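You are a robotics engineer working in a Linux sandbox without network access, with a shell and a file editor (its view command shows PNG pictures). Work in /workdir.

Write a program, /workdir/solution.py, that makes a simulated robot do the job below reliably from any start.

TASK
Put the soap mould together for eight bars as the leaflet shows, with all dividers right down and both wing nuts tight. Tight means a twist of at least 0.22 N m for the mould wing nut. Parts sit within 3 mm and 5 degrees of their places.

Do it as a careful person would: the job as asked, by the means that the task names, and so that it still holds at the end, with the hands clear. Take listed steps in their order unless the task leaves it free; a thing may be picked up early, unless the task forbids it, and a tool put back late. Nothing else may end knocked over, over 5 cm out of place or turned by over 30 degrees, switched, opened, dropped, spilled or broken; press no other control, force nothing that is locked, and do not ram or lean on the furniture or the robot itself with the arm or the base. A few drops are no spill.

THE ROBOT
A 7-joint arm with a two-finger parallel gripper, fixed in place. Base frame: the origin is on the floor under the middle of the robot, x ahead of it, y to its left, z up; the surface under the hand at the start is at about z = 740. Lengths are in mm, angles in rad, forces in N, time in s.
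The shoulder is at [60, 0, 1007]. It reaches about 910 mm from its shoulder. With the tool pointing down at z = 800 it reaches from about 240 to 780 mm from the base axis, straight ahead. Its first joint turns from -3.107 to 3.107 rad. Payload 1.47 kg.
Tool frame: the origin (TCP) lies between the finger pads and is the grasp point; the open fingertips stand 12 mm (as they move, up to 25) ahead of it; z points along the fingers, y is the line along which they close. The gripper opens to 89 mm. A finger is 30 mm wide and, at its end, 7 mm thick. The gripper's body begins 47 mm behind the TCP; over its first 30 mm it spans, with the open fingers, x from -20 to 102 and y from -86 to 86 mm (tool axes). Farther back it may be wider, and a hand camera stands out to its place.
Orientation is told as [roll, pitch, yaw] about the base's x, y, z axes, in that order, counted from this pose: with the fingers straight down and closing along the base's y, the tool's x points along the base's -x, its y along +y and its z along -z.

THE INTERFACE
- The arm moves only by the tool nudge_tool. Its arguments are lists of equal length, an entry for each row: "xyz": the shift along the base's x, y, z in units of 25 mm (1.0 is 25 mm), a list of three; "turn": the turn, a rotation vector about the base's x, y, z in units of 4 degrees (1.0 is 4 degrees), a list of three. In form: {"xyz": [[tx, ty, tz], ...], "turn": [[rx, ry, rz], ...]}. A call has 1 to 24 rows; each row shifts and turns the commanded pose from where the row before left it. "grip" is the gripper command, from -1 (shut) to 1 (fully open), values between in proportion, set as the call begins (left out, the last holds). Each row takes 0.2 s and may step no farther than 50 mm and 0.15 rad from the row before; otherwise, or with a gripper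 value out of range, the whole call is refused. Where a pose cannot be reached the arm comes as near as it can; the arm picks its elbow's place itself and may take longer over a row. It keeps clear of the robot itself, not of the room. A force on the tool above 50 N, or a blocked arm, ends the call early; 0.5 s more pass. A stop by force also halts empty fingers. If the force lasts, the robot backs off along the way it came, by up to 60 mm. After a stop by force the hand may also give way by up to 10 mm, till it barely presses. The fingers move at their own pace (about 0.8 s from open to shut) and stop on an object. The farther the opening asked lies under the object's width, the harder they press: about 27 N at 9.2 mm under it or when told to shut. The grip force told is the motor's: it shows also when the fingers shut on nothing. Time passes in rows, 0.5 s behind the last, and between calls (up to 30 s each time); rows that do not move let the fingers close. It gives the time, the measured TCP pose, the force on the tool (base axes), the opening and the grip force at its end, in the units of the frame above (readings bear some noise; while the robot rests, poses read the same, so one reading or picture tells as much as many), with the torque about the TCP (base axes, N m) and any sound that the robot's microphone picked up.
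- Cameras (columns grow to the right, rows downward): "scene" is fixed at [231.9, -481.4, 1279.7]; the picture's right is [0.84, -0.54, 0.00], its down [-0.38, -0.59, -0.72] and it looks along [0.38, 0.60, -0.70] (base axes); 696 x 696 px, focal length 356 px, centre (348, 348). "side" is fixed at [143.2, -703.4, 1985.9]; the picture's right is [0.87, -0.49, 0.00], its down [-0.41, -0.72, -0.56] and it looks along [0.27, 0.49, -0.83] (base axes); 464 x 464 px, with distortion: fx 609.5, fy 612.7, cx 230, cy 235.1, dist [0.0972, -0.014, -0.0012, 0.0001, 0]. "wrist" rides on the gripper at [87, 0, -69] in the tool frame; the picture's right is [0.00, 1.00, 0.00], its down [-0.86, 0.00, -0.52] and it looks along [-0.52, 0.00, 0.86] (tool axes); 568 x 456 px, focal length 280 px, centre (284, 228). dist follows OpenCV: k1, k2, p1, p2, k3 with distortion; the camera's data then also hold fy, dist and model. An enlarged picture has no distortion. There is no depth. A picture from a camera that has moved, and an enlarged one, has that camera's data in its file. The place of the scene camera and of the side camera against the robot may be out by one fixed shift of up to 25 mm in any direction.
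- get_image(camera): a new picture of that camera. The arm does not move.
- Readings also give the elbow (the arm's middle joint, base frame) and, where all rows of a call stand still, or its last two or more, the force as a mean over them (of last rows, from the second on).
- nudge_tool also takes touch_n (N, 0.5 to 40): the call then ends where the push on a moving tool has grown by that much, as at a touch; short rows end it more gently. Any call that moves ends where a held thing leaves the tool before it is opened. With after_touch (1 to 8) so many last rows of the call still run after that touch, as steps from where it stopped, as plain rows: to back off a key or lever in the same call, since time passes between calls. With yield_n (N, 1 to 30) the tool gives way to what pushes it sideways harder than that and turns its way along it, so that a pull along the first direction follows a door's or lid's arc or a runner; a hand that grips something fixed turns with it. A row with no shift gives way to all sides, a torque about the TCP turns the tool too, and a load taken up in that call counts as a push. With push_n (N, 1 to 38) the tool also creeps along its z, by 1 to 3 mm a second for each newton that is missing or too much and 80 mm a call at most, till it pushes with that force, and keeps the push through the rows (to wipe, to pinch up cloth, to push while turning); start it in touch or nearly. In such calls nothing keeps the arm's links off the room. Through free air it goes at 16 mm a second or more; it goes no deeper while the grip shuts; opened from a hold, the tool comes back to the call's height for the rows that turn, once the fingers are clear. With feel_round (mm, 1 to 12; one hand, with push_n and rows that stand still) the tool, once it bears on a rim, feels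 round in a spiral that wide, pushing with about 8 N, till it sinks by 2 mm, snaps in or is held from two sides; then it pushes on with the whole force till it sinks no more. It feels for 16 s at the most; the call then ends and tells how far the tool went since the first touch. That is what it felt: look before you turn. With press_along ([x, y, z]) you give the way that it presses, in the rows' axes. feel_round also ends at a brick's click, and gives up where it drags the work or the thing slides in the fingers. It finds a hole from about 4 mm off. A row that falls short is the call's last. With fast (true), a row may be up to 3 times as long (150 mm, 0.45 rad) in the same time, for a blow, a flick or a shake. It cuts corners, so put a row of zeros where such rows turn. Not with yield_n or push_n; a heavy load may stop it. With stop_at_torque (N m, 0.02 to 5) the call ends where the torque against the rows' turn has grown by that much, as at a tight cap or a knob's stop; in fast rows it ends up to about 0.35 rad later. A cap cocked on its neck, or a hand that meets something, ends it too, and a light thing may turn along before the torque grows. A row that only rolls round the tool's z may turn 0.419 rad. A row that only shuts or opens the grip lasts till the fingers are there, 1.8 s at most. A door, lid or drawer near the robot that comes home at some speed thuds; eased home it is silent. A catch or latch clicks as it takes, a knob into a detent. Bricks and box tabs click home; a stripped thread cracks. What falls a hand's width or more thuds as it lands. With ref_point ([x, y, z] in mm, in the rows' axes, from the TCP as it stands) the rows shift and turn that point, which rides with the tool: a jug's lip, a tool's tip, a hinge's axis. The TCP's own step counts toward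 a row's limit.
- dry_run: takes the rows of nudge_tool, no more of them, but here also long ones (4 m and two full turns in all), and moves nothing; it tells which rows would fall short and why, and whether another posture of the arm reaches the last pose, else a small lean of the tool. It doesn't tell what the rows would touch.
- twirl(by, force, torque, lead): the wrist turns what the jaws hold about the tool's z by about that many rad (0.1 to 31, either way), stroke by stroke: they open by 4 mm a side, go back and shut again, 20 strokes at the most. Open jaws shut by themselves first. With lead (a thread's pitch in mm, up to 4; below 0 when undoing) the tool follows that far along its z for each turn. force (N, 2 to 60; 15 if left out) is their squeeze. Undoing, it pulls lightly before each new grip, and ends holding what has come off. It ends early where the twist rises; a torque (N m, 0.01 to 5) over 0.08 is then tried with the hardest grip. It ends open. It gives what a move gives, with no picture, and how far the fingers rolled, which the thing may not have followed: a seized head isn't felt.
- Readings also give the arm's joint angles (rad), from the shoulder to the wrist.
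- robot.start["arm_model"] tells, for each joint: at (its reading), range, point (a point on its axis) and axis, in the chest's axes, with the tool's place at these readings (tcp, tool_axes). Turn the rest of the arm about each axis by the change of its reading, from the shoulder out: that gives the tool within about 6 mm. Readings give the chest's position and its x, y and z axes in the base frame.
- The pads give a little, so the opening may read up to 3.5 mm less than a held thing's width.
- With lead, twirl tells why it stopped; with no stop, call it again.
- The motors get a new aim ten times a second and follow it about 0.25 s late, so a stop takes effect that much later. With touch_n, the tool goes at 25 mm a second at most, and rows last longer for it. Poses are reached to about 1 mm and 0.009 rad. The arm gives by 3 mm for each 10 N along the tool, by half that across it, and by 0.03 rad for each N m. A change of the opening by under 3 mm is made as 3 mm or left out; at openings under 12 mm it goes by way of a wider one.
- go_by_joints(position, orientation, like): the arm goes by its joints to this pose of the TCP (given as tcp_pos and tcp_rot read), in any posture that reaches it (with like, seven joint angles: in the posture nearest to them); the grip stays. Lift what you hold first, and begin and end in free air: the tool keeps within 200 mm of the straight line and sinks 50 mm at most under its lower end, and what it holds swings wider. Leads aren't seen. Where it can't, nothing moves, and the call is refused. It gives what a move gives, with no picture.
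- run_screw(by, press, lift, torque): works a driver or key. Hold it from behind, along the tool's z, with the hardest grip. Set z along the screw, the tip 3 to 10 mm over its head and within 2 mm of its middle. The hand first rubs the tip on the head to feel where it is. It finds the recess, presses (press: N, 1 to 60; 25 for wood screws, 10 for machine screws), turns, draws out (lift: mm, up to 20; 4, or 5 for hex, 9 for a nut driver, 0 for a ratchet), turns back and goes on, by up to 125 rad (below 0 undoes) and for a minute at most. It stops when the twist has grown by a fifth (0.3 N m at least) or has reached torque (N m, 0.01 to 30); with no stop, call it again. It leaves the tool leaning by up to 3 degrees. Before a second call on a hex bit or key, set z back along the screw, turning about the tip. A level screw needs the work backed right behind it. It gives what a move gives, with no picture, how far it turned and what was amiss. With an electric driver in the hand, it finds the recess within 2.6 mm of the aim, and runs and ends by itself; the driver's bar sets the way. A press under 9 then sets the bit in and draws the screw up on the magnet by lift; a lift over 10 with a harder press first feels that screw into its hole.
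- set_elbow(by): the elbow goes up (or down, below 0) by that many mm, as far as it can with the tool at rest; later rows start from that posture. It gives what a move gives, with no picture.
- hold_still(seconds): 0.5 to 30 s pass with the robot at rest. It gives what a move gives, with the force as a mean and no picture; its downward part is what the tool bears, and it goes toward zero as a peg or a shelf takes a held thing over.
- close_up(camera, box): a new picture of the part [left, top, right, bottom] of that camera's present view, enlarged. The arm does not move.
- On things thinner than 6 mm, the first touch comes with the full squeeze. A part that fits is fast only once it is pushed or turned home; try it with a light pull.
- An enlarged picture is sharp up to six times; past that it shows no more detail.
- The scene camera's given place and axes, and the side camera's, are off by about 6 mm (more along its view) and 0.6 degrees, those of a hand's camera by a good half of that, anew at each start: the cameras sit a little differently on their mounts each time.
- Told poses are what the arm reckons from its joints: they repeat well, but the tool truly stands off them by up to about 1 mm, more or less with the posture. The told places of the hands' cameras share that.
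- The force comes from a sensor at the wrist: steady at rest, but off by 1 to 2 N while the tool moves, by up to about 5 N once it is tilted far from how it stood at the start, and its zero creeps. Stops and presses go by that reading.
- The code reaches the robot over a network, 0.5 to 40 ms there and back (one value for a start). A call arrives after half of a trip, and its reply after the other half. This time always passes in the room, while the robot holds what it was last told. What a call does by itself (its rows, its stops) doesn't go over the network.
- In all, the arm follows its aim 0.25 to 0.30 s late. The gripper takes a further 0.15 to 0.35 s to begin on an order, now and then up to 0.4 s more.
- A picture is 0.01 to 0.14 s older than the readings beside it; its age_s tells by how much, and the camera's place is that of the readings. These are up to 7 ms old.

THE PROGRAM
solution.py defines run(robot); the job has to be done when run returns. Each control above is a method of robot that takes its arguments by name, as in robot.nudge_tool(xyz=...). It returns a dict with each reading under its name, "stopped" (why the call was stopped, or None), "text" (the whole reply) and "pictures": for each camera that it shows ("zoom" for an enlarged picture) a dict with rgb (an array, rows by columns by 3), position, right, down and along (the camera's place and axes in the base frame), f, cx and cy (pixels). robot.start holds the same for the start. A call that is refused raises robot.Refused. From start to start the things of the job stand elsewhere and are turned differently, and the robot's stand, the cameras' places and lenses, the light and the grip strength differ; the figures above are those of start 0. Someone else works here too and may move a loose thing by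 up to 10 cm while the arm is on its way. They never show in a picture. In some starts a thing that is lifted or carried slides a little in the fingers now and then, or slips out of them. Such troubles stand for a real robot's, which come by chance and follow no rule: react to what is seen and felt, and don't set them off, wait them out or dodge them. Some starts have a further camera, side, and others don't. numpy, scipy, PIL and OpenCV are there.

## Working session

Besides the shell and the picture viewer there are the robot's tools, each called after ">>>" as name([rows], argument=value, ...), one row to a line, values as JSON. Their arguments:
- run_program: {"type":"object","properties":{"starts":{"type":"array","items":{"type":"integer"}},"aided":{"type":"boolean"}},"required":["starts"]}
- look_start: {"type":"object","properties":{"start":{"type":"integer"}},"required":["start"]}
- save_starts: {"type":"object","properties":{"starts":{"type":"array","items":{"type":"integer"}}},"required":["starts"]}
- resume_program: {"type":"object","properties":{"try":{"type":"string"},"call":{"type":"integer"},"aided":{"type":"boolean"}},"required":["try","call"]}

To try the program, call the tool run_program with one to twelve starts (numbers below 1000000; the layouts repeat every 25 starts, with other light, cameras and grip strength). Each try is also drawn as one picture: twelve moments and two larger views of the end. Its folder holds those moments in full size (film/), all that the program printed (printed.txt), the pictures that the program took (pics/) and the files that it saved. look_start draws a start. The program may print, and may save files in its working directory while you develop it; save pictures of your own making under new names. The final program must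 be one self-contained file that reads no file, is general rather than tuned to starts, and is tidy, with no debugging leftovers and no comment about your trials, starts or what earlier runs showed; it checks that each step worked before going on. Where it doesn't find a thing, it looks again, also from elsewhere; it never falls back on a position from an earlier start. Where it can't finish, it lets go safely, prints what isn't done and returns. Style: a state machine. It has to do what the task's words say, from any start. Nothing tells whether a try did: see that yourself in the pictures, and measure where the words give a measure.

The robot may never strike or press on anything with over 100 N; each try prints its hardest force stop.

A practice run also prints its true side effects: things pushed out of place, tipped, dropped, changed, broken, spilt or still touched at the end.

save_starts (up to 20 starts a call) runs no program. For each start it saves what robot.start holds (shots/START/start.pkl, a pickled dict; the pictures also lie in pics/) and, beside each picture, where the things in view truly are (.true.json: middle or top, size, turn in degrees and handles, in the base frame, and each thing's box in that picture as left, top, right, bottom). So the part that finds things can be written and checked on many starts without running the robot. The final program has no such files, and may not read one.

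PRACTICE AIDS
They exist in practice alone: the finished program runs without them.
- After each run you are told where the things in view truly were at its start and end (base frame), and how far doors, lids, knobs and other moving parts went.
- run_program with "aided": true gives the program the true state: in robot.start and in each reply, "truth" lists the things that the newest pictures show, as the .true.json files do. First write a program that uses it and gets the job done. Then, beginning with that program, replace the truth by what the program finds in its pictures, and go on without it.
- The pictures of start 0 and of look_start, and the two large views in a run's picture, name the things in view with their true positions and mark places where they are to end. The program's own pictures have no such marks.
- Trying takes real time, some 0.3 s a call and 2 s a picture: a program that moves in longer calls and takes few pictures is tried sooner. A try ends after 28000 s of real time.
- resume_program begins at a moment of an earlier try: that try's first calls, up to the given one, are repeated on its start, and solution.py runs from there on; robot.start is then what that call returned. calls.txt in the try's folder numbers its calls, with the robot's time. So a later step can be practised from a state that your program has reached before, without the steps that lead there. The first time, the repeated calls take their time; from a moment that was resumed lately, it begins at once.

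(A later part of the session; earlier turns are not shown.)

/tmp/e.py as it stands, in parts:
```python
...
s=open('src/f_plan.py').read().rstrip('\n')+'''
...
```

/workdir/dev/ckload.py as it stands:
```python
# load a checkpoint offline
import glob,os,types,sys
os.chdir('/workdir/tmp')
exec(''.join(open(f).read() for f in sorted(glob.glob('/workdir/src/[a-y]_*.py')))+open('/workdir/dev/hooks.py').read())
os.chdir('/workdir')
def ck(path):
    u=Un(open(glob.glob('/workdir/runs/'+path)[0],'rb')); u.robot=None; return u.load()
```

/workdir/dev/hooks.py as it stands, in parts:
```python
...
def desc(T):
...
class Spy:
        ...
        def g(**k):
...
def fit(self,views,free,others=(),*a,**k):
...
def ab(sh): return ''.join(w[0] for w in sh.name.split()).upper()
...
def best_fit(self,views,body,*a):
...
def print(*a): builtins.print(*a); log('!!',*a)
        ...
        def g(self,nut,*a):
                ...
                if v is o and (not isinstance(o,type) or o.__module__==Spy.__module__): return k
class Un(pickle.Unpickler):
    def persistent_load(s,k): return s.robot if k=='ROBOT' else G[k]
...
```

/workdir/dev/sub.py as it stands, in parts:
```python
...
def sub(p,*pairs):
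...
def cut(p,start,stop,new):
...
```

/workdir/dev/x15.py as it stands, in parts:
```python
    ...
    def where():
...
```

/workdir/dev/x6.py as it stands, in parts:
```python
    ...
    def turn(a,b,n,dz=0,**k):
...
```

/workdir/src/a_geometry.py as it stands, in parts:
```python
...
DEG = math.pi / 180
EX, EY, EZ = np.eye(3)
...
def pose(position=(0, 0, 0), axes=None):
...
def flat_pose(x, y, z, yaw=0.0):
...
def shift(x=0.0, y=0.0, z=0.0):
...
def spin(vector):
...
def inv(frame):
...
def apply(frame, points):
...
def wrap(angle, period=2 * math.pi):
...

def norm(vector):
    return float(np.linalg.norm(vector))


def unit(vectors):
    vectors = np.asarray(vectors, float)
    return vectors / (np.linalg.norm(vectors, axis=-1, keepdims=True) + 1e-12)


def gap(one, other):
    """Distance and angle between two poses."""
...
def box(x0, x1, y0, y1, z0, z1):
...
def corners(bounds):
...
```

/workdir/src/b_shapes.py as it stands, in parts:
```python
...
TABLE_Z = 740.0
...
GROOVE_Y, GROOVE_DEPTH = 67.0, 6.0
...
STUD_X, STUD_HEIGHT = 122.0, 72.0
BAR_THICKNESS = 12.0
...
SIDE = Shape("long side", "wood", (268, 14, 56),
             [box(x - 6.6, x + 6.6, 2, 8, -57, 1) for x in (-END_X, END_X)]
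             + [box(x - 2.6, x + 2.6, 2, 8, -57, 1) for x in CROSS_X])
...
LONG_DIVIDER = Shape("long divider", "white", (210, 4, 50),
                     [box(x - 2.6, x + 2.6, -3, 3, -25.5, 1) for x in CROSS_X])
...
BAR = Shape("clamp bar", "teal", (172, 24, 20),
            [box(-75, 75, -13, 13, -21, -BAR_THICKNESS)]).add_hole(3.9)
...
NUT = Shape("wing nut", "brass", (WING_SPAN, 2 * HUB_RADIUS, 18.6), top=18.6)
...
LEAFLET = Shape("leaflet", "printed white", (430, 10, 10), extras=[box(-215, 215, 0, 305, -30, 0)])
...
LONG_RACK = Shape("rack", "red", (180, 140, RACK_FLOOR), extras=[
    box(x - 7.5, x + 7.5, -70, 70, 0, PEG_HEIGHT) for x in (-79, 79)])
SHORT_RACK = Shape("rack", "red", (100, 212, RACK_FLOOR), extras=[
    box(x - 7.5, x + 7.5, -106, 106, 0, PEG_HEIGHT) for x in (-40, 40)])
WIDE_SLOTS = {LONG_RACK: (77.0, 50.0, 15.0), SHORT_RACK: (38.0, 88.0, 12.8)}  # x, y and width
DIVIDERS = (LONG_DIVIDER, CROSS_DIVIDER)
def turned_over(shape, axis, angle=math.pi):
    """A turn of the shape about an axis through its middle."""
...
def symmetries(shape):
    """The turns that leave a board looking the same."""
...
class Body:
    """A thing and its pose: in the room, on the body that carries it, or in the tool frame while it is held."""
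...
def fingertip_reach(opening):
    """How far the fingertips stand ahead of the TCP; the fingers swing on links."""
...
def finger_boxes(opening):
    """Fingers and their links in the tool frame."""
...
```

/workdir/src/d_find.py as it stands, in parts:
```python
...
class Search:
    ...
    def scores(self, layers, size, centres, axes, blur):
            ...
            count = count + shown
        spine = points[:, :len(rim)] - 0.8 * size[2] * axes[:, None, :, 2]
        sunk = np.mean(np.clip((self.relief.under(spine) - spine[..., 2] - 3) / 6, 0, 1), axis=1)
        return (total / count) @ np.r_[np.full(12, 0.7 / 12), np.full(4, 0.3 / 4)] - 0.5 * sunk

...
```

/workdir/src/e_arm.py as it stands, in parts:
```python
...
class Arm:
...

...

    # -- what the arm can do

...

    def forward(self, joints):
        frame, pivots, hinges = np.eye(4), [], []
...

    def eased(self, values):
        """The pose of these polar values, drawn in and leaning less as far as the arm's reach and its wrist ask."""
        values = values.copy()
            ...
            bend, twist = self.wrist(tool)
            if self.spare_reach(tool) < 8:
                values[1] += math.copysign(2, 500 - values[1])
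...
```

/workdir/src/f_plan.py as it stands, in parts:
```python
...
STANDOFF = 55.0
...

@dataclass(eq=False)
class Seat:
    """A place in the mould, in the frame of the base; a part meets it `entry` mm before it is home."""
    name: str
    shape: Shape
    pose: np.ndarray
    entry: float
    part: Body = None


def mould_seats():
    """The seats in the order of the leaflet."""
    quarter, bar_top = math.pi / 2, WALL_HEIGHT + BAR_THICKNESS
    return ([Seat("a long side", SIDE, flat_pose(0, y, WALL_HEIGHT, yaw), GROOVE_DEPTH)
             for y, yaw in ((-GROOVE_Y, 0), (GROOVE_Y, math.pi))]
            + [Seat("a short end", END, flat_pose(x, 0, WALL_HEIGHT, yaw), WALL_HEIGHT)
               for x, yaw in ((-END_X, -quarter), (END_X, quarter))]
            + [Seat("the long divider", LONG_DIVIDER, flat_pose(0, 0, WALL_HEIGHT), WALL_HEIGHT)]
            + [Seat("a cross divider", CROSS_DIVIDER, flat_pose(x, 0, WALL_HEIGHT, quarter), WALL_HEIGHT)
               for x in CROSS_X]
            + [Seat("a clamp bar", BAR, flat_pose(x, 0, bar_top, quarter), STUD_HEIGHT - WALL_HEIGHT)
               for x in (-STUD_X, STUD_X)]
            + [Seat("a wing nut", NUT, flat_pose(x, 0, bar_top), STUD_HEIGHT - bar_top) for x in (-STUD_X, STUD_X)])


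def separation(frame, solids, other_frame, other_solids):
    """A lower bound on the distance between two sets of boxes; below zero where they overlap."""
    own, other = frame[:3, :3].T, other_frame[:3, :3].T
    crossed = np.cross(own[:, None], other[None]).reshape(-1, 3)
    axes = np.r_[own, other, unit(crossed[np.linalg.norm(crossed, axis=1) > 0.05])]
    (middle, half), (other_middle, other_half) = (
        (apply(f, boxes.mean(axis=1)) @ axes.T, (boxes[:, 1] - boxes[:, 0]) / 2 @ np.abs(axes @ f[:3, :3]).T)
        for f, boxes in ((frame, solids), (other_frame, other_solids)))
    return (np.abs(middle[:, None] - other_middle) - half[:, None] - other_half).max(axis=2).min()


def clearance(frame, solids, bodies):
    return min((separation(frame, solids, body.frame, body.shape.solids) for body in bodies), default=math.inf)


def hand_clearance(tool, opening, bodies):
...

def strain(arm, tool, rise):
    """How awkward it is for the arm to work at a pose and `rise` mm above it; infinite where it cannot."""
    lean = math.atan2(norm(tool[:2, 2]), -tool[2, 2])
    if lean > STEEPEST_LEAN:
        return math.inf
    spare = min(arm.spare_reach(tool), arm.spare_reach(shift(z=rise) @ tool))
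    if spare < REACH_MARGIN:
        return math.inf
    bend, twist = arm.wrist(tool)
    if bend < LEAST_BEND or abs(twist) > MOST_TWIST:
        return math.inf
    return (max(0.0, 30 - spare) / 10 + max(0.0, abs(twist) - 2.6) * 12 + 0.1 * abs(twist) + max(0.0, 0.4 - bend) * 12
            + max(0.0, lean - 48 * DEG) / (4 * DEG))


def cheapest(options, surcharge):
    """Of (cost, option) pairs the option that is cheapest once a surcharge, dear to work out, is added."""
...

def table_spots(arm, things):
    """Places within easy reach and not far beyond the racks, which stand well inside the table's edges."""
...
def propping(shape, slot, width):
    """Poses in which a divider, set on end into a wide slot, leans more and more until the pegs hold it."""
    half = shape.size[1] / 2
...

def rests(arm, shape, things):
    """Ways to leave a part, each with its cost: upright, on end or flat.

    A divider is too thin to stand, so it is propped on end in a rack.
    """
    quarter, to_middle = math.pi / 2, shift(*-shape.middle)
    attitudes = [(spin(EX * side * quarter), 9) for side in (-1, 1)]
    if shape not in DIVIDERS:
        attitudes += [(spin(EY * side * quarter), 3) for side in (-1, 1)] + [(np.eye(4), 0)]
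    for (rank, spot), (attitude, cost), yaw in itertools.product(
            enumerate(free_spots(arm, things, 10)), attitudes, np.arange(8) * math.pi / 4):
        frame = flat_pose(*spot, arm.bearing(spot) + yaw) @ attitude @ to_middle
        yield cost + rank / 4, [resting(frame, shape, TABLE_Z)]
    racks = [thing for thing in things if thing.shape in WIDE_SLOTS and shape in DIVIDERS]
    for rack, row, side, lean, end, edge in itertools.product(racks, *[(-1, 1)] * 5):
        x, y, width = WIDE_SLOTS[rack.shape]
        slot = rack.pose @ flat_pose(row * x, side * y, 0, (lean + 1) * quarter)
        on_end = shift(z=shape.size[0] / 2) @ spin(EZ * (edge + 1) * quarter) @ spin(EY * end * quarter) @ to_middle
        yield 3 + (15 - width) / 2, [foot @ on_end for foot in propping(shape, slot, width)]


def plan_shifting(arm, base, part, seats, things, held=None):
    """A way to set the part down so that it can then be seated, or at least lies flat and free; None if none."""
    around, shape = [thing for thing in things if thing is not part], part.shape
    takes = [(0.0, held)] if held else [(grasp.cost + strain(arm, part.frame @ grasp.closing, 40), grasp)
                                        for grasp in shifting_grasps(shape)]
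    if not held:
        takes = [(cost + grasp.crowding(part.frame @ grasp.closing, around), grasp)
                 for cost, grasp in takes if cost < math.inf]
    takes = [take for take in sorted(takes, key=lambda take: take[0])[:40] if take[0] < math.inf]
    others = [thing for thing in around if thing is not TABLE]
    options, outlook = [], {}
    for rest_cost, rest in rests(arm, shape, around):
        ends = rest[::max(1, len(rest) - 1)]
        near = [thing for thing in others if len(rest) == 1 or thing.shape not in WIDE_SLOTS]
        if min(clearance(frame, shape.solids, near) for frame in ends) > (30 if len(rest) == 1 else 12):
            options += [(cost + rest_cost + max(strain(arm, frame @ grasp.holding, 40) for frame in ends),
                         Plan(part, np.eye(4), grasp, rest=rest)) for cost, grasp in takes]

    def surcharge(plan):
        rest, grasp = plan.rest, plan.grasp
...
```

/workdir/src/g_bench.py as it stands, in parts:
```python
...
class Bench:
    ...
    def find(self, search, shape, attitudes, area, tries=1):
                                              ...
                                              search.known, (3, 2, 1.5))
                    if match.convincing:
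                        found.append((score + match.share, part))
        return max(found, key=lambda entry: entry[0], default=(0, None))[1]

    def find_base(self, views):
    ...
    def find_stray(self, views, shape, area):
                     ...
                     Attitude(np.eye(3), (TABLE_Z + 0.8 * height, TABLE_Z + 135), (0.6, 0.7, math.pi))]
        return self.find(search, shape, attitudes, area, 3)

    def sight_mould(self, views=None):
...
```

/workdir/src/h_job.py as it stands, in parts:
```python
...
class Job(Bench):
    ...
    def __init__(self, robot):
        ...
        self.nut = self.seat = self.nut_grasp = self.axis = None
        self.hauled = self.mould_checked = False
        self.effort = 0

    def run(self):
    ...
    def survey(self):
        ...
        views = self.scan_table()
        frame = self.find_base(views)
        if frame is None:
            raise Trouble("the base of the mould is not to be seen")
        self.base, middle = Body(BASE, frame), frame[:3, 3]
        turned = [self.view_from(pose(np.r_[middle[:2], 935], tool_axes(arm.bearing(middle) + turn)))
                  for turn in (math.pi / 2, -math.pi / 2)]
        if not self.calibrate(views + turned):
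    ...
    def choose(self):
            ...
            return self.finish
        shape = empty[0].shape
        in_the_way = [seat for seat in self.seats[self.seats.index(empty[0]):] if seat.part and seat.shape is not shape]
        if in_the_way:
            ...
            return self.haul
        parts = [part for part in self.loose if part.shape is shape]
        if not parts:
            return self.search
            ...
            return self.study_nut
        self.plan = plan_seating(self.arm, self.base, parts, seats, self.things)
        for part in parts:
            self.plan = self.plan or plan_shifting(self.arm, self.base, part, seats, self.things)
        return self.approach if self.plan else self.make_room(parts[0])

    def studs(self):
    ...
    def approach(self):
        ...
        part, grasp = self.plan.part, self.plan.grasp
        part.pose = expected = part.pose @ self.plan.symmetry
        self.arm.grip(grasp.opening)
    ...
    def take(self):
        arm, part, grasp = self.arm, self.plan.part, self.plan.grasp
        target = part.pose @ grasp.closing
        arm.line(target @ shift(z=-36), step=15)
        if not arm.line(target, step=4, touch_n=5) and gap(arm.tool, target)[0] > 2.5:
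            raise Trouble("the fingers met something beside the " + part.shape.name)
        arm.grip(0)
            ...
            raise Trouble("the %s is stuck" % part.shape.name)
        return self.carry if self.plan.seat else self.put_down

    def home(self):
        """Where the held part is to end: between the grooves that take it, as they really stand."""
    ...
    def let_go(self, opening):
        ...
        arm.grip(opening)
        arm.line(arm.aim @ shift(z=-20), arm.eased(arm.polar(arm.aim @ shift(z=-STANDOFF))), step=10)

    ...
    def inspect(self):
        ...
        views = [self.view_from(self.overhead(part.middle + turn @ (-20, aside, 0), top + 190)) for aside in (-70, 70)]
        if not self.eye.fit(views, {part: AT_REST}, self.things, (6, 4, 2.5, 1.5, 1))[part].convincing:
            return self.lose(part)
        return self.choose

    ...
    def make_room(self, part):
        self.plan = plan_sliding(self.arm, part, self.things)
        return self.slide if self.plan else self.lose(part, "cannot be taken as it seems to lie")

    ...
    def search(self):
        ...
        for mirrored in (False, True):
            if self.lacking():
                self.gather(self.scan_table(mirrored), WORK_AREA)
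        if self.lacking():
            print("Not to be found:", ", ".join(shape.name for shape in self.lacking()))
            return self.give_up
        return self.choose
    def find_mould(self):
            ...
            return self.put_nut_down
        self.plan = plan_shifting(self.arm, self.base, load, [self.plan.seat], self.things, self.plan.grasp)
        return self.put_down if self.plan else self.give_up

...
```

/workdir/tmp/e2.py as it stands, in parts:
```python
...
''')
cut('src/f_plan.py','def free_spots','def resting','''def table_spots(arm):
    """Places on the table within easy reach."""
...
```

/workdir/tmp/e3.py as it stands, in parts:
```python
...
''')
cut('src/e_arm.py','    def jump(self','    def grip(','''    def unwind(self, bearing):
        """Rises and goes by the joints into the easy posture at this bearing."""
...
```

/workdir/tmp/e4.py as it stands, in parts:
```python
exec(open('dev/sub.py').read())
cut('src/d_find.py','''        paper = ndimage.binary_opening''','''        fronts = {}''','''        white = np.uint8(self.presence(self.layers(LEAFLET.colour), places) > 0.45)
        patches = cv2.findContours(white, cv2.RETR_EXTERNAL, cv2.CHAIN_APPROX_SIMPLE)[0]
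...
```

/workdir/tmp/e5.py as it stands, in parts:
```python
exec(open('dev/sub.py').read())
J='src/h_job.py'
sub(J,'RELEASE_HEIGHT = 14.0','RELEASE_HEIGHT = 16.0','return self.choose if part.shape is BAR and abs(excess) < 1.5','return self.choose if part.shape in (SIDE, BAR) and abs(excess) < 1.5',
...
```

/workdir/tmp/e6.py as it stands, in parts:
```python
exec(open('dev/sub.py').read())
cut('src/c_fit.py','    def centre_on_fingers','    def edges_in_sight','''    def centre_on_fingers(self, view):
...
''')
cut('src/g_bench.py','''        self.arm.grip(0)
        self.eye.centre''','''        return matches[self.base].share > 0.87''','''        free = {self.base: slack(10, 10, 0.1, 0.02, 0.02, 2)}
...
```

View /workdir/tmp/a.png

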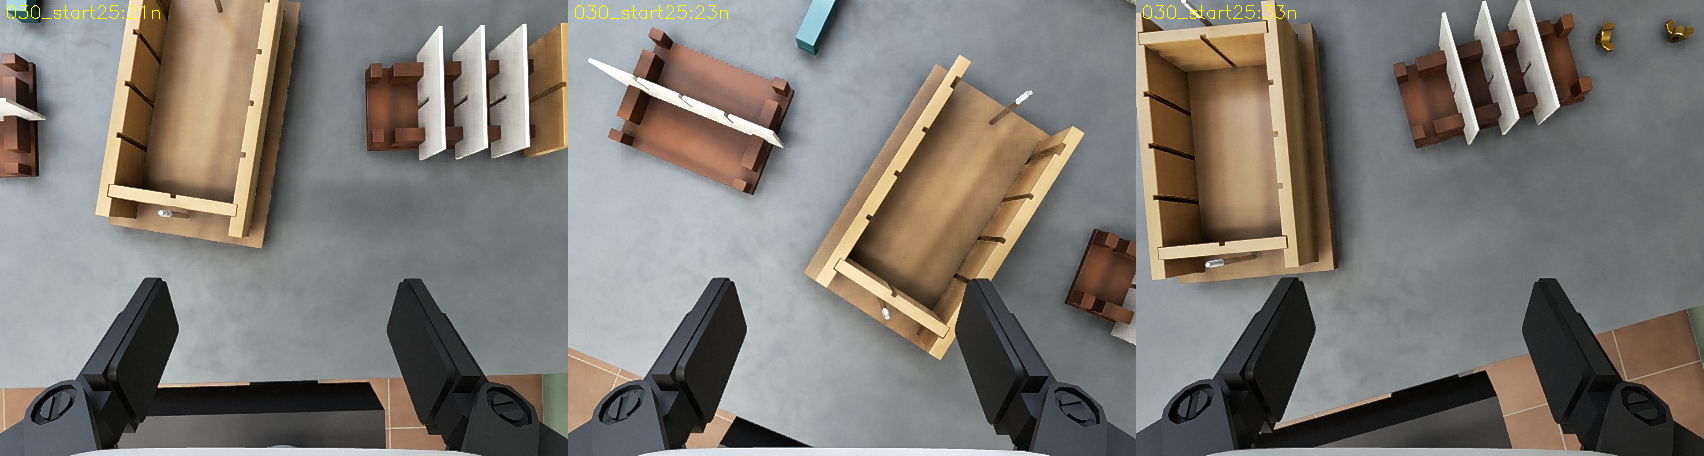

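```bash
cd /workdir && cat > /tmp/t.py <<'EOF'
exec(open('/workdir/dev/ckload.py').read())
j=ck('030_start10/ck_146_choose.pkl'); arm=j.arm
part=[p for p in j.loose if p.shape is SIDE][0]; seats=[s for s in j.seats if s.shape is SIDE and not s.part]
around=[t for t in j.things if t is not part]
print(desc(j.base.pose),[desc(j.base.pose@s.pose) for s in seats]); print(np.array(free_spots(arm,around,10))[:,:2].round().tolist())
G=[(g,strain(arm,j.base.pose@seats[0].pose@g.holding,16)) for g in seating_grasps(SIDE)]
from collections import Counter
def pitch(g): return round(math.degrees(math.asin(g.holding[0,2])))
print(sorted(Counter((pitch(g),int(np.sign(g.holding[0,0]))) for g,s in G if s<math.inf).items()))
t=time.time(); n=0
for c,rest in rests(arm,SIDE,around):
    if abs(rest[-1][2,0])>.9:
        p=plan_seating(arm,j.base,[Body(SIDE,rest[-1])],seats,around); n+=1
        if p: print(c,desc(rest[-1]),pitch(p.grasp))
        if n>48: break
print(time.time()-t)
EOF
python3 /tmp/t.py | head -30
```

```text
[456.87 116.63 760.75 | -0.07 0.00 11.65] ['[470.38 51.07 810.83 | -0.07 0.00 11.65]']
[[351.0, -155.0], [368.0, -355.0], [357.0, -268.0], [362.0, 448.0], [368.0, -118.0], [368.0, 355.0], [380.0, -80.0], [387.0, -229.0], [409.0, -314.0], [670.0, 0.0]]
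[((-16, 1), 28), ((-8, 1), 28), ((0, 1), 28), ((8, 1), 28), ((16, -1), 18), ((16, 1), 28)]
4.357298851013184
```

```bash
cd /workdir && cat > /tmp/e.py <<'EOF'
exec(open('dev/sub.py').read())
sub('src/a_geometry.py','''def norm(vector):
    return float(np.linalg.norm(vector))
''','''def norm(vectors):
    return np.linalg.norm(vectors, axis=-1)


def dot(one, other):
    return np.sum(one * other, axis=-1)
''','''    return vectors / (np.linalg.norm(vectors, axis=-1, keepdims=True) + 1e-12)''','''    return vectors / (norm(vectors)[..., None] + 1e-12)''')
cut('src/e_arm.py','    # -- what the arm can do','    def forward(self, joints):','''    # -- what the arm can do; these take one pose or a stack of poses

    def spare_reach(self, tool):
        """By how much the arm is short of being stretched, or of being folded up, at this pose."""
        fingers = tool[..., :3, 2]
        to_wrist = tool[..., :3, 3] - self.wrist_back * fingers - self.shoulder
        stretch = np.hypot(dot(to_wrist, fingers), norm(np.cross(to_wrist, fingers)) - self.wrist_aside)
        to_camera = tool[..., :2, :] @ np.r_[HAND_BOXES[4].mean(axis=0), 1] - self.shoulder[:2]
        return np.min([self.upper_arm + self.forearm - stretch, stretch - 140, norm(to_wrist[..., :2]) - 160,
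                       norm(to_camera) - 150], axis=0)

    def bearing(self, point):
        return np.arctan2(point[..., 1] - self.shoulder[1], point[..., 0] - self.shoulder[0])

    def heading(self, tool):
        """The hand's turn against the arm: 0 with the camera on the outer side; the wrist cannot pass pi."""
        yaw = np.arctan2(tool[..., 1, 0] + tool[..., 0, 1], tool[..., 0, 0] - tool[..., 1, 1])
        return wrap(yaw - self.bearing(tool[..., :3, 3]))

    def wrist(self, tool):
        """With the elbow up: how far the wrist is from straightening or bending back, and its last joint's turn."""
        across, closing, fingers, place = np.moveaxis(tool[..., :3, :], -1, 0)
        to_wrist = place - self.wrist_back * fingers - self.shoulder
        out = unit(to_wrist * (1, 1, 0))
        to_wrist = to_wrist - self.wrist_aside * unit(out - dot(out, fingers)[..., None] * fingers)
        out, distance = unit(to_wrist * (1, 1, 0)), norm(to_wrist)
        cosine = (self.forearm ** 2 + distance ** 2 - self.upper_arm ** 2) / (2 * self.forearm * distance)
        slope = np.arcsin(to_wrist[..., 2] / distance) - np.arccos(np.clip(cosine, -1, 1)) - self.forearm_kink
        forearm, under = (np.cos(angle)[..., None] * out + np.sin(angle)[..., None] * EZ
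                          for angle in (slope, slope - math.pi / 2))
        heading, twist = self.heading(tool), np.arctan2(dot(forearm, closing), dot(forearm, across))
        return dot(fingers, under) + 0.8 * np.abs(dot(fingers, np.cross(EZ, out))), heading + wrap(twist - heading)

''')
cut('src/f_plan.py','def strain(arm, tool, rise):','def cheapest(','''def strain(arm, tool, rise):
    """How awkward it is for the arm to work at each pose, behind it and `rise` mm above it; infinite where it cannot."""
    lean, (bend, twist) = np.arctan2(norm(tool[..., :2, 2]), -tool[..., 2, 2]), arm.wrist(tool)
    spare = np.min([arm.spare_reach(tool), arm.spare_reach(shift(z=rise) @ tool),
                    arm.spare_reach(tool @ shift(z=-STANDOFF)) + 6], axis=0)
    twist = np.abs(twist)
    cost = (np.maximum(30 - spare, 0) / 10 + np.maximum(twist - 2.6, 0) * 12 + 0.1 * twist
            + np.maximum(0.4 - bend, 0) * 12 + np.maximum(lean - 48 * DEG, 0) / (4 * DEG))
    possible = (lean < STEEPEST_LEAN) & (spare > REACH_MARGIN) & (bend > LEAST_BEND) & (twist < MOST_TWIST)
    return np.where(possible, cost, math.inf)[()]


''')
cut('src/f_plan.py','''@dataclass(eq=False)
class Grasp:''','def table_spots(','''@dataclass(eq=False)
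class Grasp:
    """The tool's pose in the part's frame as the fingers close, and once they have drawn the part square.

    The part is thought of as turned by `symmetry` first. Only some grasps can bring it into a seat.
    """
    closing: np.ndarray
    holding: np.ndarray
    width: float
    play: float
    depth: float
    cost: float
    symmetry: np.ndarray
    for_seating: bool = False

    @property
    def opening(self):
        return self.width + 2 * self.play

    def crowding(self, tool, around):
        """The cost of what is near the hand at this pose of the tool, on its way there and as the fingers close."""
        room = hand_clearance(tool, self.opening, around)
        for back, opening in ((STANDOFF, self.opening), (0, self.width + 1)):
            if room > 1:
                room = min(room, hand_clearance(tool @ shift(z=-back), opening, around))
        return max(0.0, 5 - room) / 2 if room > 1 else math.inf


def grasp_from_above(width, offset, depth, yaw, pitch, roll, play, cost):
    tip = (offset, 0, 15.5 * abs(math.sin(pitch)) - depth)
    closing, holding = (pose(tip, tool_axes(yaw, pitch, lean)) @ shift(z=-fingertip_reach(width)) for lean in (roll, 0))
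    cost += abs(pitch) / (6 * DEG) + abs(roll) / (4 * DEG) + (7 - play) / 2
    return Grasp(closing, holding, width, play, depth, cost, np.eye(4))


@functools.cache
def seating_grasps(shape):
    """Ways to hold a part by its faces so that it can go into the mould with an end or a notch in the camera's view.

    The offsets count away from the camera's side.
    """
    offsets = {SIDE: (0, -25, 25, -50, 50, -75, 75), LONG_DIVIDER: (-20, -35, 0, 25, -60, 50),
               BAR: (0, -20, 20, -40, 40)}.get(shape, (22, 17, 28, 11, -24, -32))
    depths = (11, 16) if shape is BAR else (28, 21)
    rolls = (0, -8, 8, -16, 16) if shape is BAR else (0,)
    grasps = [grasp_from_above(shape.size[1], -offset * math.cos(yaw), depth, yaw, pitch * DEG, roll * DEG, play,
                               0.7 * rank + 3 * (depth != depths[0]))
              for (rank, offset), depth, yaw, pitch, roll, play in itertools.product(
                  enumerate(offsets), depths, (0, math.pi), (0, 8, -8, 16, -16, 24, 32, 40, 48), rolls, (7, 3.5))]
    return [replace(grasp, symmetry=turn, for_seating=True) for grasp in grasps for turn in symmetries(shape)]


@functools.cache
def shifting_grasps(shape):
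    """Ways to hold a part from any of its four long faces, only to set it down in another way; deep ones are best."""
    result = []
    for quarters in range(4):
        stance = turned_over(shape, EX, quarters * math.pi / 2)
        length, width, height = np.abs(stance[:3, :3] @ shape.size)
        top = stance @ shift(*shape.middle + EZ * height / 2)
        if shape is BAR and quarters % 2:
            top, width = shift(z=(width - BAR_THICKNESS) / 2) @ top, BAR_THICKNESS
        depths = (26, 14) if height > 30 else (max(height + 7, 16), height - 1.2, height / 2 + 4.5)
        for offset, yaw, pitch, (rank, depth), play in itertools.product(
                (0, -0.15, 0.15, -0.3, 0.3), (0, math.pi), (0, -12, 12, -28, 28, -45, 45),
                enumerate(sorted(depths, reverse=True)), (7, 3.5)):
            grasp = grasp_from_above(width, offset * length, depth, yaw, pitch * DEG, 0, play,
                                     abs(offset) * length / 15 + 1.5 * rank + 5 * (depth < 4))
            result.append(replace(grasp, closing=top @ grasp.closing, holding=top @ grasp.holding))
    return [grasp for grasp in result if separation(grasp.closing, HAND_BOXES, np.eye(4), shape.hull) > 3]


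@dataclass(eq=False)
class Plan:
    """Takes the part with this grasp into a seat, or else through some poses to rest."""
    part: Body
    grasp: Grasp
    seat: Seat = None
    rest: list = None
    regrips: int = 0


''')
cut('src/f_plan.py','def rests(arm, shape, things):','''@dataclass(eq=False)
class Slide:''','''def rests(arm, shape, things):
    """Free ways to leave a part, each with its cost and its poses: upright, on end or flat.

    A divider is too thin to stand, so it is propped on end in a rack.
    """
    quarter, to_middle = math.pi / 2, shift(*-shape.middle)
    attitudes = [(spin(EX * side * quarter), 0) for side in (-1, 1)]
    if shape not in DIVIDERS:
        attitudes += [(spin(EY * side * quarter), 3) for side in (-1, 1)] + [(np.eye(4), 0)]
    others = [thing for thing in things if thing is not TABLE]
    for (rank, spot), (attitude, cost), yaw in itertools.product(
            enumerate(free_spots(arm, things, 10)), attitudes, np.arange(8) * math.pi / 4):
        frame = resting(flat_pose(*spot, arm.bearing(spot) + yaw) @ attitude @ to_middle, shape, TABLE_Z)
        if clearance(frame, shape.bounds[None], others) > 25:
            yield cost + rank / 4, [frame]
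    racks = [thing for thing in others if thing.shape in WIDE_SLOTS and shape in DIVIDERS]
    for rack, row, side, lean, end, edge in itertools.product(racks, *[(-1, 1)] * 5):
        x, y, width = WIDE_SLOTS[rack.shape]
        slot = rack.pose @ flat_pose(row * x, side * y, 0, (lean + 1) * quarter)
        on_end = shift(z=shape.size[0] / 2) @ spin(EZ * (edge + 1) * quarter) @ spin(EY * end * quarter) @ to_middle
        frames = [foot @ on_end for foot in propping(shape, slot, width)]
        if min(clearance(frames[k], shape.bounds[None], set(others) - {rack}) for k in (0, -1)) > 12:
            yield 3 + (15 - width) / 2, frames


class Planner:
    """Finds the easiest series of moves that brings a part into a seat, by way of rests where it is taken anew.

    `costs` tells what each grasp costs at each stop: the parts as they lie, then the rests, then the seats.
    What crowds the hand is dear to work out, and is added only for the moves that come into question.
    """
    MOVE_COST = 10.0

    def __init__(self, arm, base, parts, seats, things, grasps, stops=()):
        self.arm, self.parts, self.seats, self.things, self.grasps = arm, parts, seats, things, grasps
        self.rests = [frames for _, frames in stops]
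        self.fees = np.r_[[math.inf] * len(parts), [cost + self.MOVE_COST for cost, _ in stops], [0.0] * len(seats)]
        closing, holding, turns = (np.array([getattr(grasp, name) for grasp in grasps])
                                   for name in ("closing", "holding", "symmetry"))
        self.tools = ([(part.frame, turns @ closing) for part in parts]
                      + [(frames[-1], turned) for turned in [turns @ holding] for frames in self.rests]
                      + [(base.pose @ seat.pose, holding) for seat in seats])
        hands = np.array([np.r_[finger_boxes(grasp.width), HAND_BOXES] for grasp in grasps])
        middles, halves = hands.mean(axis=2), (hands[:, :, 1] - hands[:, :, 0]) / 2
        self.costs = np.full((len(self.tools), len(grasps)), math.inf, np.float32)
        for costs, (frame, held), rise in zip(self.costs, self.tools, [40] * (len(parts) + len(stops))
                                              + [seat.entry + 10 for seat in seats]):
            up = frame[2] @ held
            lowest = up[:, 3] + np.min(dot(middles, up[:, None, :3]) - dot(halves, np.abs(up[:, None, :3])), axis=1)
            open_to = (lowest > TABLE_Z + 1) & (up[:, 2] < -math.cos(STEEPEST_LEAN))
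            costs[open_to] = strain(arm, frame @ held[open_to], rise)
        self.costs[-len(seats):, [not grasp.for_seating for grasp in grasps]] = math.inf
        self.checked = np.zeros(self.costs.shape, bool)

    def shun(self, tools):
        """Makes it dear to take a part with the tool near to one of these poses."""
        for (costs, (frame, held)), tool in itertools.product(zip(self.costs, self.tools[:len(self.parts)]), tools):
            off = inv(tool) @ frame @ held
            costs += 8 * (norm(off[:, :3, 3]) < 12) * (np.abs(off[:, 1, 1]) > 0.9)

    def keep_hold(self):
        """Starts from the last grasp, with which the hand holds the part already."""
        self.costs[0], self.checked[0] = math.inf, True
        self.costs[0, -1] = 0

    def check(self, stop, grasp):
        """Adds the cost of crowding; gives what it has added."""
        if self.checked[stop, grasp]:
            return 0.0
        frame, held = self.tools[stop]
        moved = self.parts[stop:stop + 1] or self.parts[:len(self.parts) == 1]
        extra = self.grasps[grasp].crowding(frame @ held[grasp], [thing for thing in self.things if thing not in moved])
        self.costs[stop, grasp] += extra
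        self.checked[stop, grasp] = True
        return extra

    def series(self):
        """The cheapest moves as far as the costs are known, as (stop, grasp, next stop); empty if there are none."""
        seated = np.arange(len(self.costs)) >= len(self.costs) - len(self.seats)
        left, own, moves = np.where(seated, 0, math.inf), np.float32([grasp.cost for grasp in self.grasps]), []
        for _ in range(4 if self.rests else 1):
            setting = self.costs + np.float32(left + self.fees)[:, None]
            taking = self.costs + (own + setting.min(axis=0))
            left = np.where(seated, 0, taking.min(axis=1))
        stop = left[:len(self.parts)].argmin()
        while left[stop] < math.inf and not seated[stop]:
            grasp = taking[stop].argmin()
            moves.append((stop, grasp, setting[:, grasp].argmin()))
            stop = moves[-1][2]
        return moves

    def first_move(self):
        """The plan for the first move of the best series, or None."""
        if self.rests:
            for grasp in np.flatnonzero(self.costs[0] < math.inf):
                self.check(0, grasp)
        for _ in range(300 if self.rests else self.costs.size):
            moves = self.series()
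            if not moves:
                break
            extra = sum(self.check(stop, grasp) for start, grasp, end in moves for stop in (start, end))
            if extra <= (2 if self.rests else 0):
                start, grasp, end = moves[0]
                plan = Plan(self.parts[start], self.grasps[grasp])
                if len(moves) > 1:
                    return replace(plan, rest=self.rests[end - len(self.parts)])
                return replace(plan, seat=self.seats[end - len(self.costs)])
        return None


def plan_seating(arm, base, parts, seats, things, shunned=()):
    """The easiest way to bring one of the parts straight into one of the seats, or None."""
    planner = Planner(arm, base, parts, seats, things, seating_grasps(seats[0].shape))
    planner.shun(shunned)
    return planner.first_move()


def plan_shifting(arm, base, part, seats, things, shunned=(), held=None):
    """A way to set the part down so that it can be seated in the end, or None; it may be `held` already."""
    shape, around = part.shape, [thing for thing in things if thing is not part]
    grasps = seating_grasps(shape) + shifting_grasps(shape)
    grasps += [replace(held, symmetry=np.eye(4), for_seating=False)] if held else []
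    planner = Planner(arm, base, [part], seats, around, grasps, list(rests(arm, shape, around)))
    planner.costs[0, :len(seating_grasps(shape))] = math.inf
    planner.shun(shunned)
    if held:
        planner.keep_hold()
    return planner.first_move()


''')
EOF
python3 /tmp/e.py; cat dev/sub.py; grep -n "norm(" src/*.py | grep -n "linalg" | cut -c1-150
```

```text
import os; os.chdir('/workdir')
def sub(p,*pairs):
    s=open(p).read()
    for a,b in zip(pairs[::2],pairs[1::2]):
        assert s.count(a)==1,(p,a,s.count(a)); s=s.replace(a,b)
    open(p,'w').write(s)
def cut(p,start,stop,new):
    s=open(p).read(); assert s.count(start)==1,(p,start,s.count(start)); i=s.index(start); j=s.index(stop,i) if stop else len(s)
    open(p,'w').write(s[:i]+new+s[j:])
2:src/a_geometry.py:67:    return np.linalg.norm(vectors, axis=-1)
17:src/f_plan.py:39:    axes = np.r_[own, other, unit(crossed[np.linalg.norm(crossed, axis=1) > 0.05])]
20:src/f_plan.py:348:    top = np.r_[part.middle[:2], points[np.linalg.norm((points - part.middle)[:, :2], axis=1) < 16, 2].max()]
21:src/f_plan.py:367:            outside = max(0.0, np.linalg.norm((spots - top - way)[:, :2], axis=1).min() - 45)
```

```bash
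cd /workdir && cat > /tmp/e.py <<'EOF'
exec(open('dev/sub.py').read())
sub('src/f_plan.py','height / 2 + 4.5)','max(height / 2, 7))',
'moved = self.parts[stop:stop + 1] or self.parts[:len(self.parts) == 1]','moved = self.parts if len(self.parts) == 1 else self.parts[stop:stop + 1]',
'np.linalg.norm(crossed, axis=1)','norm(crossed)','np.linalg.norm((points - part.middle)[:, :2], axis=1)','norm((points - part.middle)[:, :2])',
'np.linalg.norm((spots - top - way)[:, :2], axis=1)','norm((spots - top - way)[:, :2])')
sub('src/d_find.py','''        spine = points[:, :len(rim)] - 0.8 * size[2] * axes[:, None, :, 2]
        sunk = np.mean(np.clip((self.relief.under(spine) - spine[..., 2] - 3) / 6, 0, 1), axis=1)
''','''        face = points[:, :len(rim)]
        back = face - 0.8 * size[2] * axes[:, None, :, 2]
        sunk = np.maximum(ramp(self.relief.under(back) - back[..., 2], 3, 9).mean(axis=1),
                          ramp(self.relief.under(face) - face[..., 2], -5, -2)[:, :12].mean(axis=1) * (size[2] > 10))
''')
sub('src/g_bench.py','''                    if match.convincing:
                        found.append((score + match.share, part))
        return max(found, key=lambda entry: entry[0], default=(0, None))[1]
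''','''                    if match.convincing and self.has_room(part):
                        found.append((score + match.share, part))
        return max(found, key=lambda entry: entry[0], default=(0, None))[1]

    def has_room(self, part):
        """Whether the part can be where it seems to be, without reaching into the table or into other parts."""
        solid = [thing for thing in self.things if thing.shape not in (LONG_RACK, SHORT_RACK, LEAFLET, NUT)]
        return clearance(part.frame, part.shape.solids, set(solid) - {part}) > -5

    def find_in_seat(self, views, shape):
        """Looks for a board that has slid into an empty seat, wholly or in part."""
        for seat in self.seats:
            if seat.shape is shape and not seat.part:
                part, home = Body(shape, np.eye(4)), self.base.pose @ seat.pose
                starts = [home @ shift(z=height) for height in np.arange(0, seat.entry + 1, 8)]
                match = self.eye.best_fit(views, part, starts, slack(1, 1.5, 4, 0.5, 3, 1), self.things, (3, 2, 1.2, 0.8))
                if match.seen > 40 and match.share > 0.85 and self.has_room(part):
                    return part
        return None
''','''        return self.find(search, shape, attitudes, area, 3)
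''','''        part = self.find_in_seat(views, shape) or self.find(search, shape, attitudes, area, 4)
        if part:
            self.refit(views, part, (1.5, 1))
        return part

    def refit(self, views, part, reaches):
        """Fits a loose board to the views and gives the match; one that is about flat on the table is taken to be so."""
        match = self.eye.fit(views, {part: AT_REST}, self.things, reaches)[part]
        normal = part.pose[:3, 1] * np.sign(part.pose[2, 1])
        flat = resting(shift(*part.middle) @ spin(np.cross(normal, EZ)) @ shift(*-part.middle) @ part.pose, part.shape, TABLE_Z)
        if normal[2] > 0.99 and norm(apply(flat - part.pose, corners(part.shape.bounds))).max() < 2.5:
            part.pose = flat
        return match
''')
sub('src/h_job.py','''        self.hauled = self.mould_checked = False
''','''        self.hauled = self.mould_checked = False
        self.misses = []
''','''        shape = empty[0].shape
        in_the_way''','''        shape, intruder = empty[0].shape, next((part for part in self.loose if self.lies_on_mould(part)), None)
        if intruder and intruder.shape is not shape:
            return self.shift_part(intruder)
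        in_the_way''','''        parts = [part for part in self.loose if part.shape is shape]
        if not parts:''','''        parts = [intruder] if intruder else [part for part in self.loose if part.shape is shape]
        if not parts:''','''        self.plan = plan_seating(self.arm, self.base, parts, seats, self.things)
        for part in parts:
            self.plan = self.plan or plan_shifting(self.arm, self.base, part, seats, self.things)
        return self.approach if self.plan else self.make_room(parts[0])
''','''        self.plan = plan_seating(self.arm, self.base, parts, seats, self.things, self.misses)
        return self.approach if self.plan else self.shift_part(parts[0])

    def lies_on_mould(self, part):
        """Whether a loose board is in the way of the parts that are still to go in."""
        room = box(-STUD_X - 14, STUD_X + 14, -GROOVE_Y - 12, GROOVE_Y + 12, 2, 200)[None]
        return part.shape is not NUT and separation(part.frame, part.shape.solids, self.base.pose, room) < 0

    def shift_part(self, part):
        """Sets about moving a part to a better place: in the fingers or, where they keep missing it, by sliding it."""
        seats = [seat for seat in self.seats if seat.shape is part.shape and not seat.part]
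        self.plan = len(self.misses) < 2 and plan_shifting(self.arm, self.base, part, seats, self.things, self.misses)
        return self.approach if self.plan else self.make_room(part)
''','part.pose @ self.plan.symmetry','part.pose @ grasp.symmetry',
'''        target = part.pose @ grasp.closing
        arm.line(target @ shift(z=-36), step=15)
        if not arm.line(target, step=4, touch_n=5) and gap(arm.tool, target)[0] > 2.5:''','''        target = part.pose @ grasp.closing
        self.misses.append(target)
        arm.line(target @ shift(z=-36), step=15)
        if not arm.line(target @ shift(z=1.5 * (grasp.depth < 4)), step=4, touch_n=5) and gap(arm.tool, target)[0] > 2.5:''',
'''        return self.carry if self.plan.seat else self.put_down

    def home''','''        self.misses.clear()
        return self.carry if self.plan.seat else self.put_down

    def home''',
'''        arm.line(arm.aim @ shift(z=-20), arm.eased(arm.polar(arm.aim @ shift(z=-STANDOFF))), step=10)''',
'''        arm.line(*(arm.eased(arm.polar(arm.aim @ shift(z=-back)), least) for back, least in ((20, 2), (STANDOFF, 8))), step=10)''',
'''        if not self.eye.fit(views, {part: AT_REST}, self.things, (6, 4, 2.5, 1.5, 1))[part].convincing:
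            return self.lose(part)
        return self.choose''','''        return self.choose if self.refit(views, part, (6, 4, 2.5, 1.5, 1)).convincing else self.lose(part)''',
'''        self.plan = plan_sliding(self.arm, part, self.things)
''','''        self.plan, self.misses = plan_sliding(self.arm, part, self.things), []
''','''            frame = self.find_base(views)
            if frame is None:
                raise Trouble("the base of the mould is not to be seen")
            base.pose = min((frame, frame @ HALF_TURN), key=lambda option: gap(option, base.pose)[1])
            matches = self.sight_mould(views)
''','''            frame = self.find_base(views)
            if frame is not None:
                base.pose = min((frame, frame @ HALF_TURN), key=lambda option: gap(option, base.pose)[1])
                matches = self.sight_mould(views)
''','''        if self.lacking():
            print("Not to be found:", ", ".join(shape.name for shape in self.lacking()))
            return self.give_up
        return self.choose
''','''        if self.lacking():
            self.count_setback("not to be found: " + ", ".join(shape.name for shape in self.lacking()))
            self.scene, self.effort = self.base.pose[:3, 3], self.effort + PATIENCE // 4
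        return self.choose
''','self.things, self.plan.grasp)\n        return self.put_down','self.things, held=self.plan.grasp)\n        return self.put_down')
sub('src/e_arm.py','''    def eased(self, values):
        """The pose of these polar values, drawn in and leaning less as far as the arm's reach and its wrist ask."""''','''    def eased(self, values, spare=8):
        """The pose of these polar values, drawn in and leaning less as far as the arm's reach and its wrist ask."""''','if self.spare_reach(tool) < 8:','if self.spare_reach(tool) < spare:')
EOF
python3 /tmp/e.py; cat > /tmp/t.py <<'EOF'
exec(open('/workdir/dev/ckload.py').read())
def pl(j):
    j.misses=[]; t=time.time(); s=j.choose(); p=j.plan
    if isinstance(p,Plan): print(s.__name__,'%.1fs'%(time.time()-t),ab(p.part.shape),desc(p.part.pose),'tool',desc(p.part.pose@p.grasp.symmetry@p.grasp.closing),'d',p.grasp.depth,'seat' if p.seat else desc(p.rest[-1]))
    else: print(s.__name__,'%.1fs'%(time.time()-t),p and p.way)
    return s
def chain(path):
    j=ck(path); print(path)
    for k in range(5):
        s=pl(j); p=j.plan
        if isinstance(p,Slide): p.part.pose=shift(*p.way)@p.part.pose
        elif not p or p.seat: break
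        else: p.part.pose=p.rest[-1]
for c in ('030_start10/ck_146_choose.pkl','030_start1/ck_109_choose.pkl','030_start8/ck_95_choose.pkl','030_start9/ck_482_choose.pkl','028_start1/ck_65_choose.pkl'): chain(c)
EOF
sed -i "s/^class Un(pickle.Unpickler):/class Un(pickle.Unpickler):/" dev/hooks.py; python3 /tmp/t.py
```

```text
030_start10/ck_146_choose.pkl
approach 2.2s LS [347.42 -373.25 746.93 | -90.07 -0.02 130.96] tool [375.25 -362.65 773.48 | -179.92 28.02 -49.01] d 7.000000000000006 [377.87 -286.29 874.00 | 42.00 90.00 0.00]
approach 2.6s LS [377.87 -286.29 874.00 | 42.00 90.00 0.00] tool [379.80 -288.03 891.64 | 180.00 45.00 -42.00] d 26 [368.15 354.81 796.00 | 0.00 0.00 139.00]
approach 0.1s LS [368.15 354.81 796.00 | 0.00 0.00 139.00] tool [368.15 354.81 792.94 | 180.00 0.00 139.00] d 28 seat
030_start1/ck_109_choose.pkl
approach 2.4s LS [593.66 230.81 770.94 | 89.78 -1.06 88.26] tool [564.09 181.03 782.42 | 179.75 -29.06 88.38] d 21.000000000000014 [364.52 130.10 874.00 | 62.00 90.00 0.00]
approach 0.0s LS [364.52 130.10 874.00 | 62.00 90.00 0.00] tool [365.16 128.90 887.22 | 180.00 58.00 -62.00] d 28 seat
030_start8/ck_95_choose.pkl
approach 1.5s LS [318.91 243.36 768.26 | 90.11 -0.25 -137.34] tool [345.46 229.82 794.80 | 179.87 28.25 42.60] d 7.000000000000006 [334.38 442.24 874.00 | 169.00 90.00 0.00]
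approach 0.1s LS [334.38 442.24 874.00 | 169.00 90.00 0.00] tool [333.04 441.98 887.22 | -180.00 58.00 -169.00] d 28 seat
030_start9/ck_482_choose.pkl
slide 3.2s [-110.    0.    0.]
slide 3.3s [-8.49 -8.49  0.  ]
slide 2.7s [-8.49 -8.49  0.  ]
slide 3.3s [8.49 8.49 0.  ]
slide 3.3s [-8.49 -8.49  0.  ]
028_start1/ck_65_choose.pkl
approach 0.1s LS [729.40 339.29 795.62 | -0.09 -0.07 -100.44] tool [723.63 307.94 795.90 | 179.90 15.93 -100.47] d 28 seat
```

```bash
cd /workdir && cat > /tmp/e.py <<'EOF'
exec(open('dev/sub.py').read())
cut('src/f_plan.py','''    racks = [thing for thing in others if thing.shape in WIDE_SLOTS and shape in DIVIDERS]''','''class Planner:''','''    racks = [thing for thing in others if thing.shape in WIDE_SLOTS and shape in DIVIDERS]
    for rack, row, side, lean, edge in itertools.product(racks, (-1, 0, 1), (-1, 1), (0, 2), (0, 2)):
        x, y, width = WIDE_SLOTS[rack.shape]
        slot = rack.pose @ flat_pose(row * x, side * y, 0, lean * quarter)
        for end in (-1, 1) if row else (0,) * int(shape.size[0] > 2 * x + 30):
            stance = shift(z=shape.size[0 if end else 2] / 2) @ spin(EZ * edge * quarter) @ spin(EY * end * quarter)
            frames = [foot @ stance @ to_middle for foot in propping(shape, slot, width)]
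            if min(clearance(frames[k], shape.bounds[None], set(others) - {rack}) for k in (0, -1)) > 12:
                yield 3 + (15 - width) / 2, frames


''')
sub('src/f_plan.py','so it is propped on end in a rack.','so it is propped in a wide slot of a rack: on end at a row of pegs, or upright.',
'set on end into a wide slot','set into a wide slot',
'''        depths = (26, 14) if height > 30 else (max(height + 7, 16), height - 1.2, max(height / 2, 7))
        for offset, yaw, pitch, (rank, depth), play in itertools.product(
                (0, -0.15, 0.15, -0.3, 0.3), (0, math.pi), (0, -12, 12, -28, 28, -45, 45),
                enumerate(sorted(depths, reverse=True)), (7, 3.5)):
            grasp = grasp_from_above(width, offset * length, depth, yaw, pitch * DEG, 0, play,
                                     abs(offset) * length / 15 + 1.5 * rank + 5 * (depth < 4))
''','''        depths = (26, 14) if height > 30 else (max(height + 7, 16), height - 1.2, max(height / 2, 7))
        for offset, yaw, pitch, depth, play in itertools.product(
                (0, -0.15, 0.15, -0.3, 0.3), (0, math.pi), (0, -12, 12, -28, 28, -45, 45), depths, (7, 3.5)):
            grasp = grasp_from_above(width, offset * length, depth, yaw, pitch * DEG, 0, play,
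                                     abs(offset) * length / 15 + np.interp(depth, (3, 13, 21), (10, 2.5, 0)))
''','''        moved = self.parts if len(self.parts) == 1 else self.parts[stop:stop + 1]
        extra = self.grasps[grasp].crowding(frame @ held[grasp], [thing for thing in self.things if thing not in moved])
''','''        moved = self.parts if len(self.parts) == 1 else self.parts[stop:stop + 1]
        extra = self.grasps[grasp].crowding(frame @ held[grasp], set(self.things) - {TABLE, *moved})
''')
EOF
python3 /tmp/e.py; python3 /tmp/t.py
```

```text
030_start10/ck_146_choose.pkl
approach 2.1s LS [347.42 -373.25 746.93 | -90.07 -0.02 130.96] tool [375.26 -362.64 767.68 | -179.92 28.02 -49.01] d 12.800000000000013 [377.87 -286.29 874.00 | 42.00 90.00 0.00]
approach 2.1s LS [377.87 -286.29 874.00 | 42.00 90.00 0.00] tool [379.80 -288.03 891.64 | 180.00 45.00 -42.00] d 26 [368.15 354.81 796.00 | 0.00 0.00 139.00]
approach 0.1s LS [368.15 354.81 796.00 | 0.00 0.00 139.00] tool [368.15 354.81 792.94 | 180.00 0.00 139.00] d 28 seat
030_start1/ck_109_choose.pkl
approach 2.6s LS [593.66 230.81 770.94 | 89.78 -1.06 88.26] tool [564.09 181.03 782.42 | 179.75 -29.06 88.38] d 21.000000000000014 [364.52 130.10 874.00 | 62.00 90.00 0.00]
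approach 0.1s LS [364.52 130.10 874.00 | 62.00 90.00 0.00] tool [365.16 128.90 887.22 | 180.00 58.00 -62.00] d 28 seat
030_start8/ck_95_choose.pkl
approach 1.8s LS [318.91 243.36 768.26 | 90.11 -0.25 -137.34] tool [345.45 229.80 789.00 | 179.87 28.25 42.60] d 12.800000000000013 [334.38 442.24 874.00 | 169.00 90.00 0.00]
approach 0.1s LS [334.38 442.24 874.00 | 169.00 90.00 0.00] tool [333.04 441.98 887.22 | -180.00 58.00 -169.00] d 28 seat
030_start9/ck_482_choose.pkl
approach 2.8s LD [543.18 333.51 762.55 | 90.68 7.94 102.82] tool [532.47 268.37 780.24 | -179.32 7.94 102.82] d 16 [540.52 434.41 831.94 | 90.00 -53.82 0.08]
approach 2.0s LD [540.52 434.41 831.94 | 90.00 -53.82 0.08] tool [550.74 432.14 845.91 | -134.04 -34.80 59.52] d 26 [460.80 382.30 787.54 | -36.18 0.00 90.08]
approach 0.1s LD [460.80 382.30 787.54 | -36.18 0.00 90.08] tool [462.85 402.30 784.70 | 143.82 0.00 90.08] d 28 seat
028_start1/ck_65_choose.pkl
approach 0.1s LS [729.40 339.29 795.62 | -0.09 -0.07 -100.44] tool [723.63 307.94 795.90 | 179.90 15.93 -100.47] d 28 seat
```

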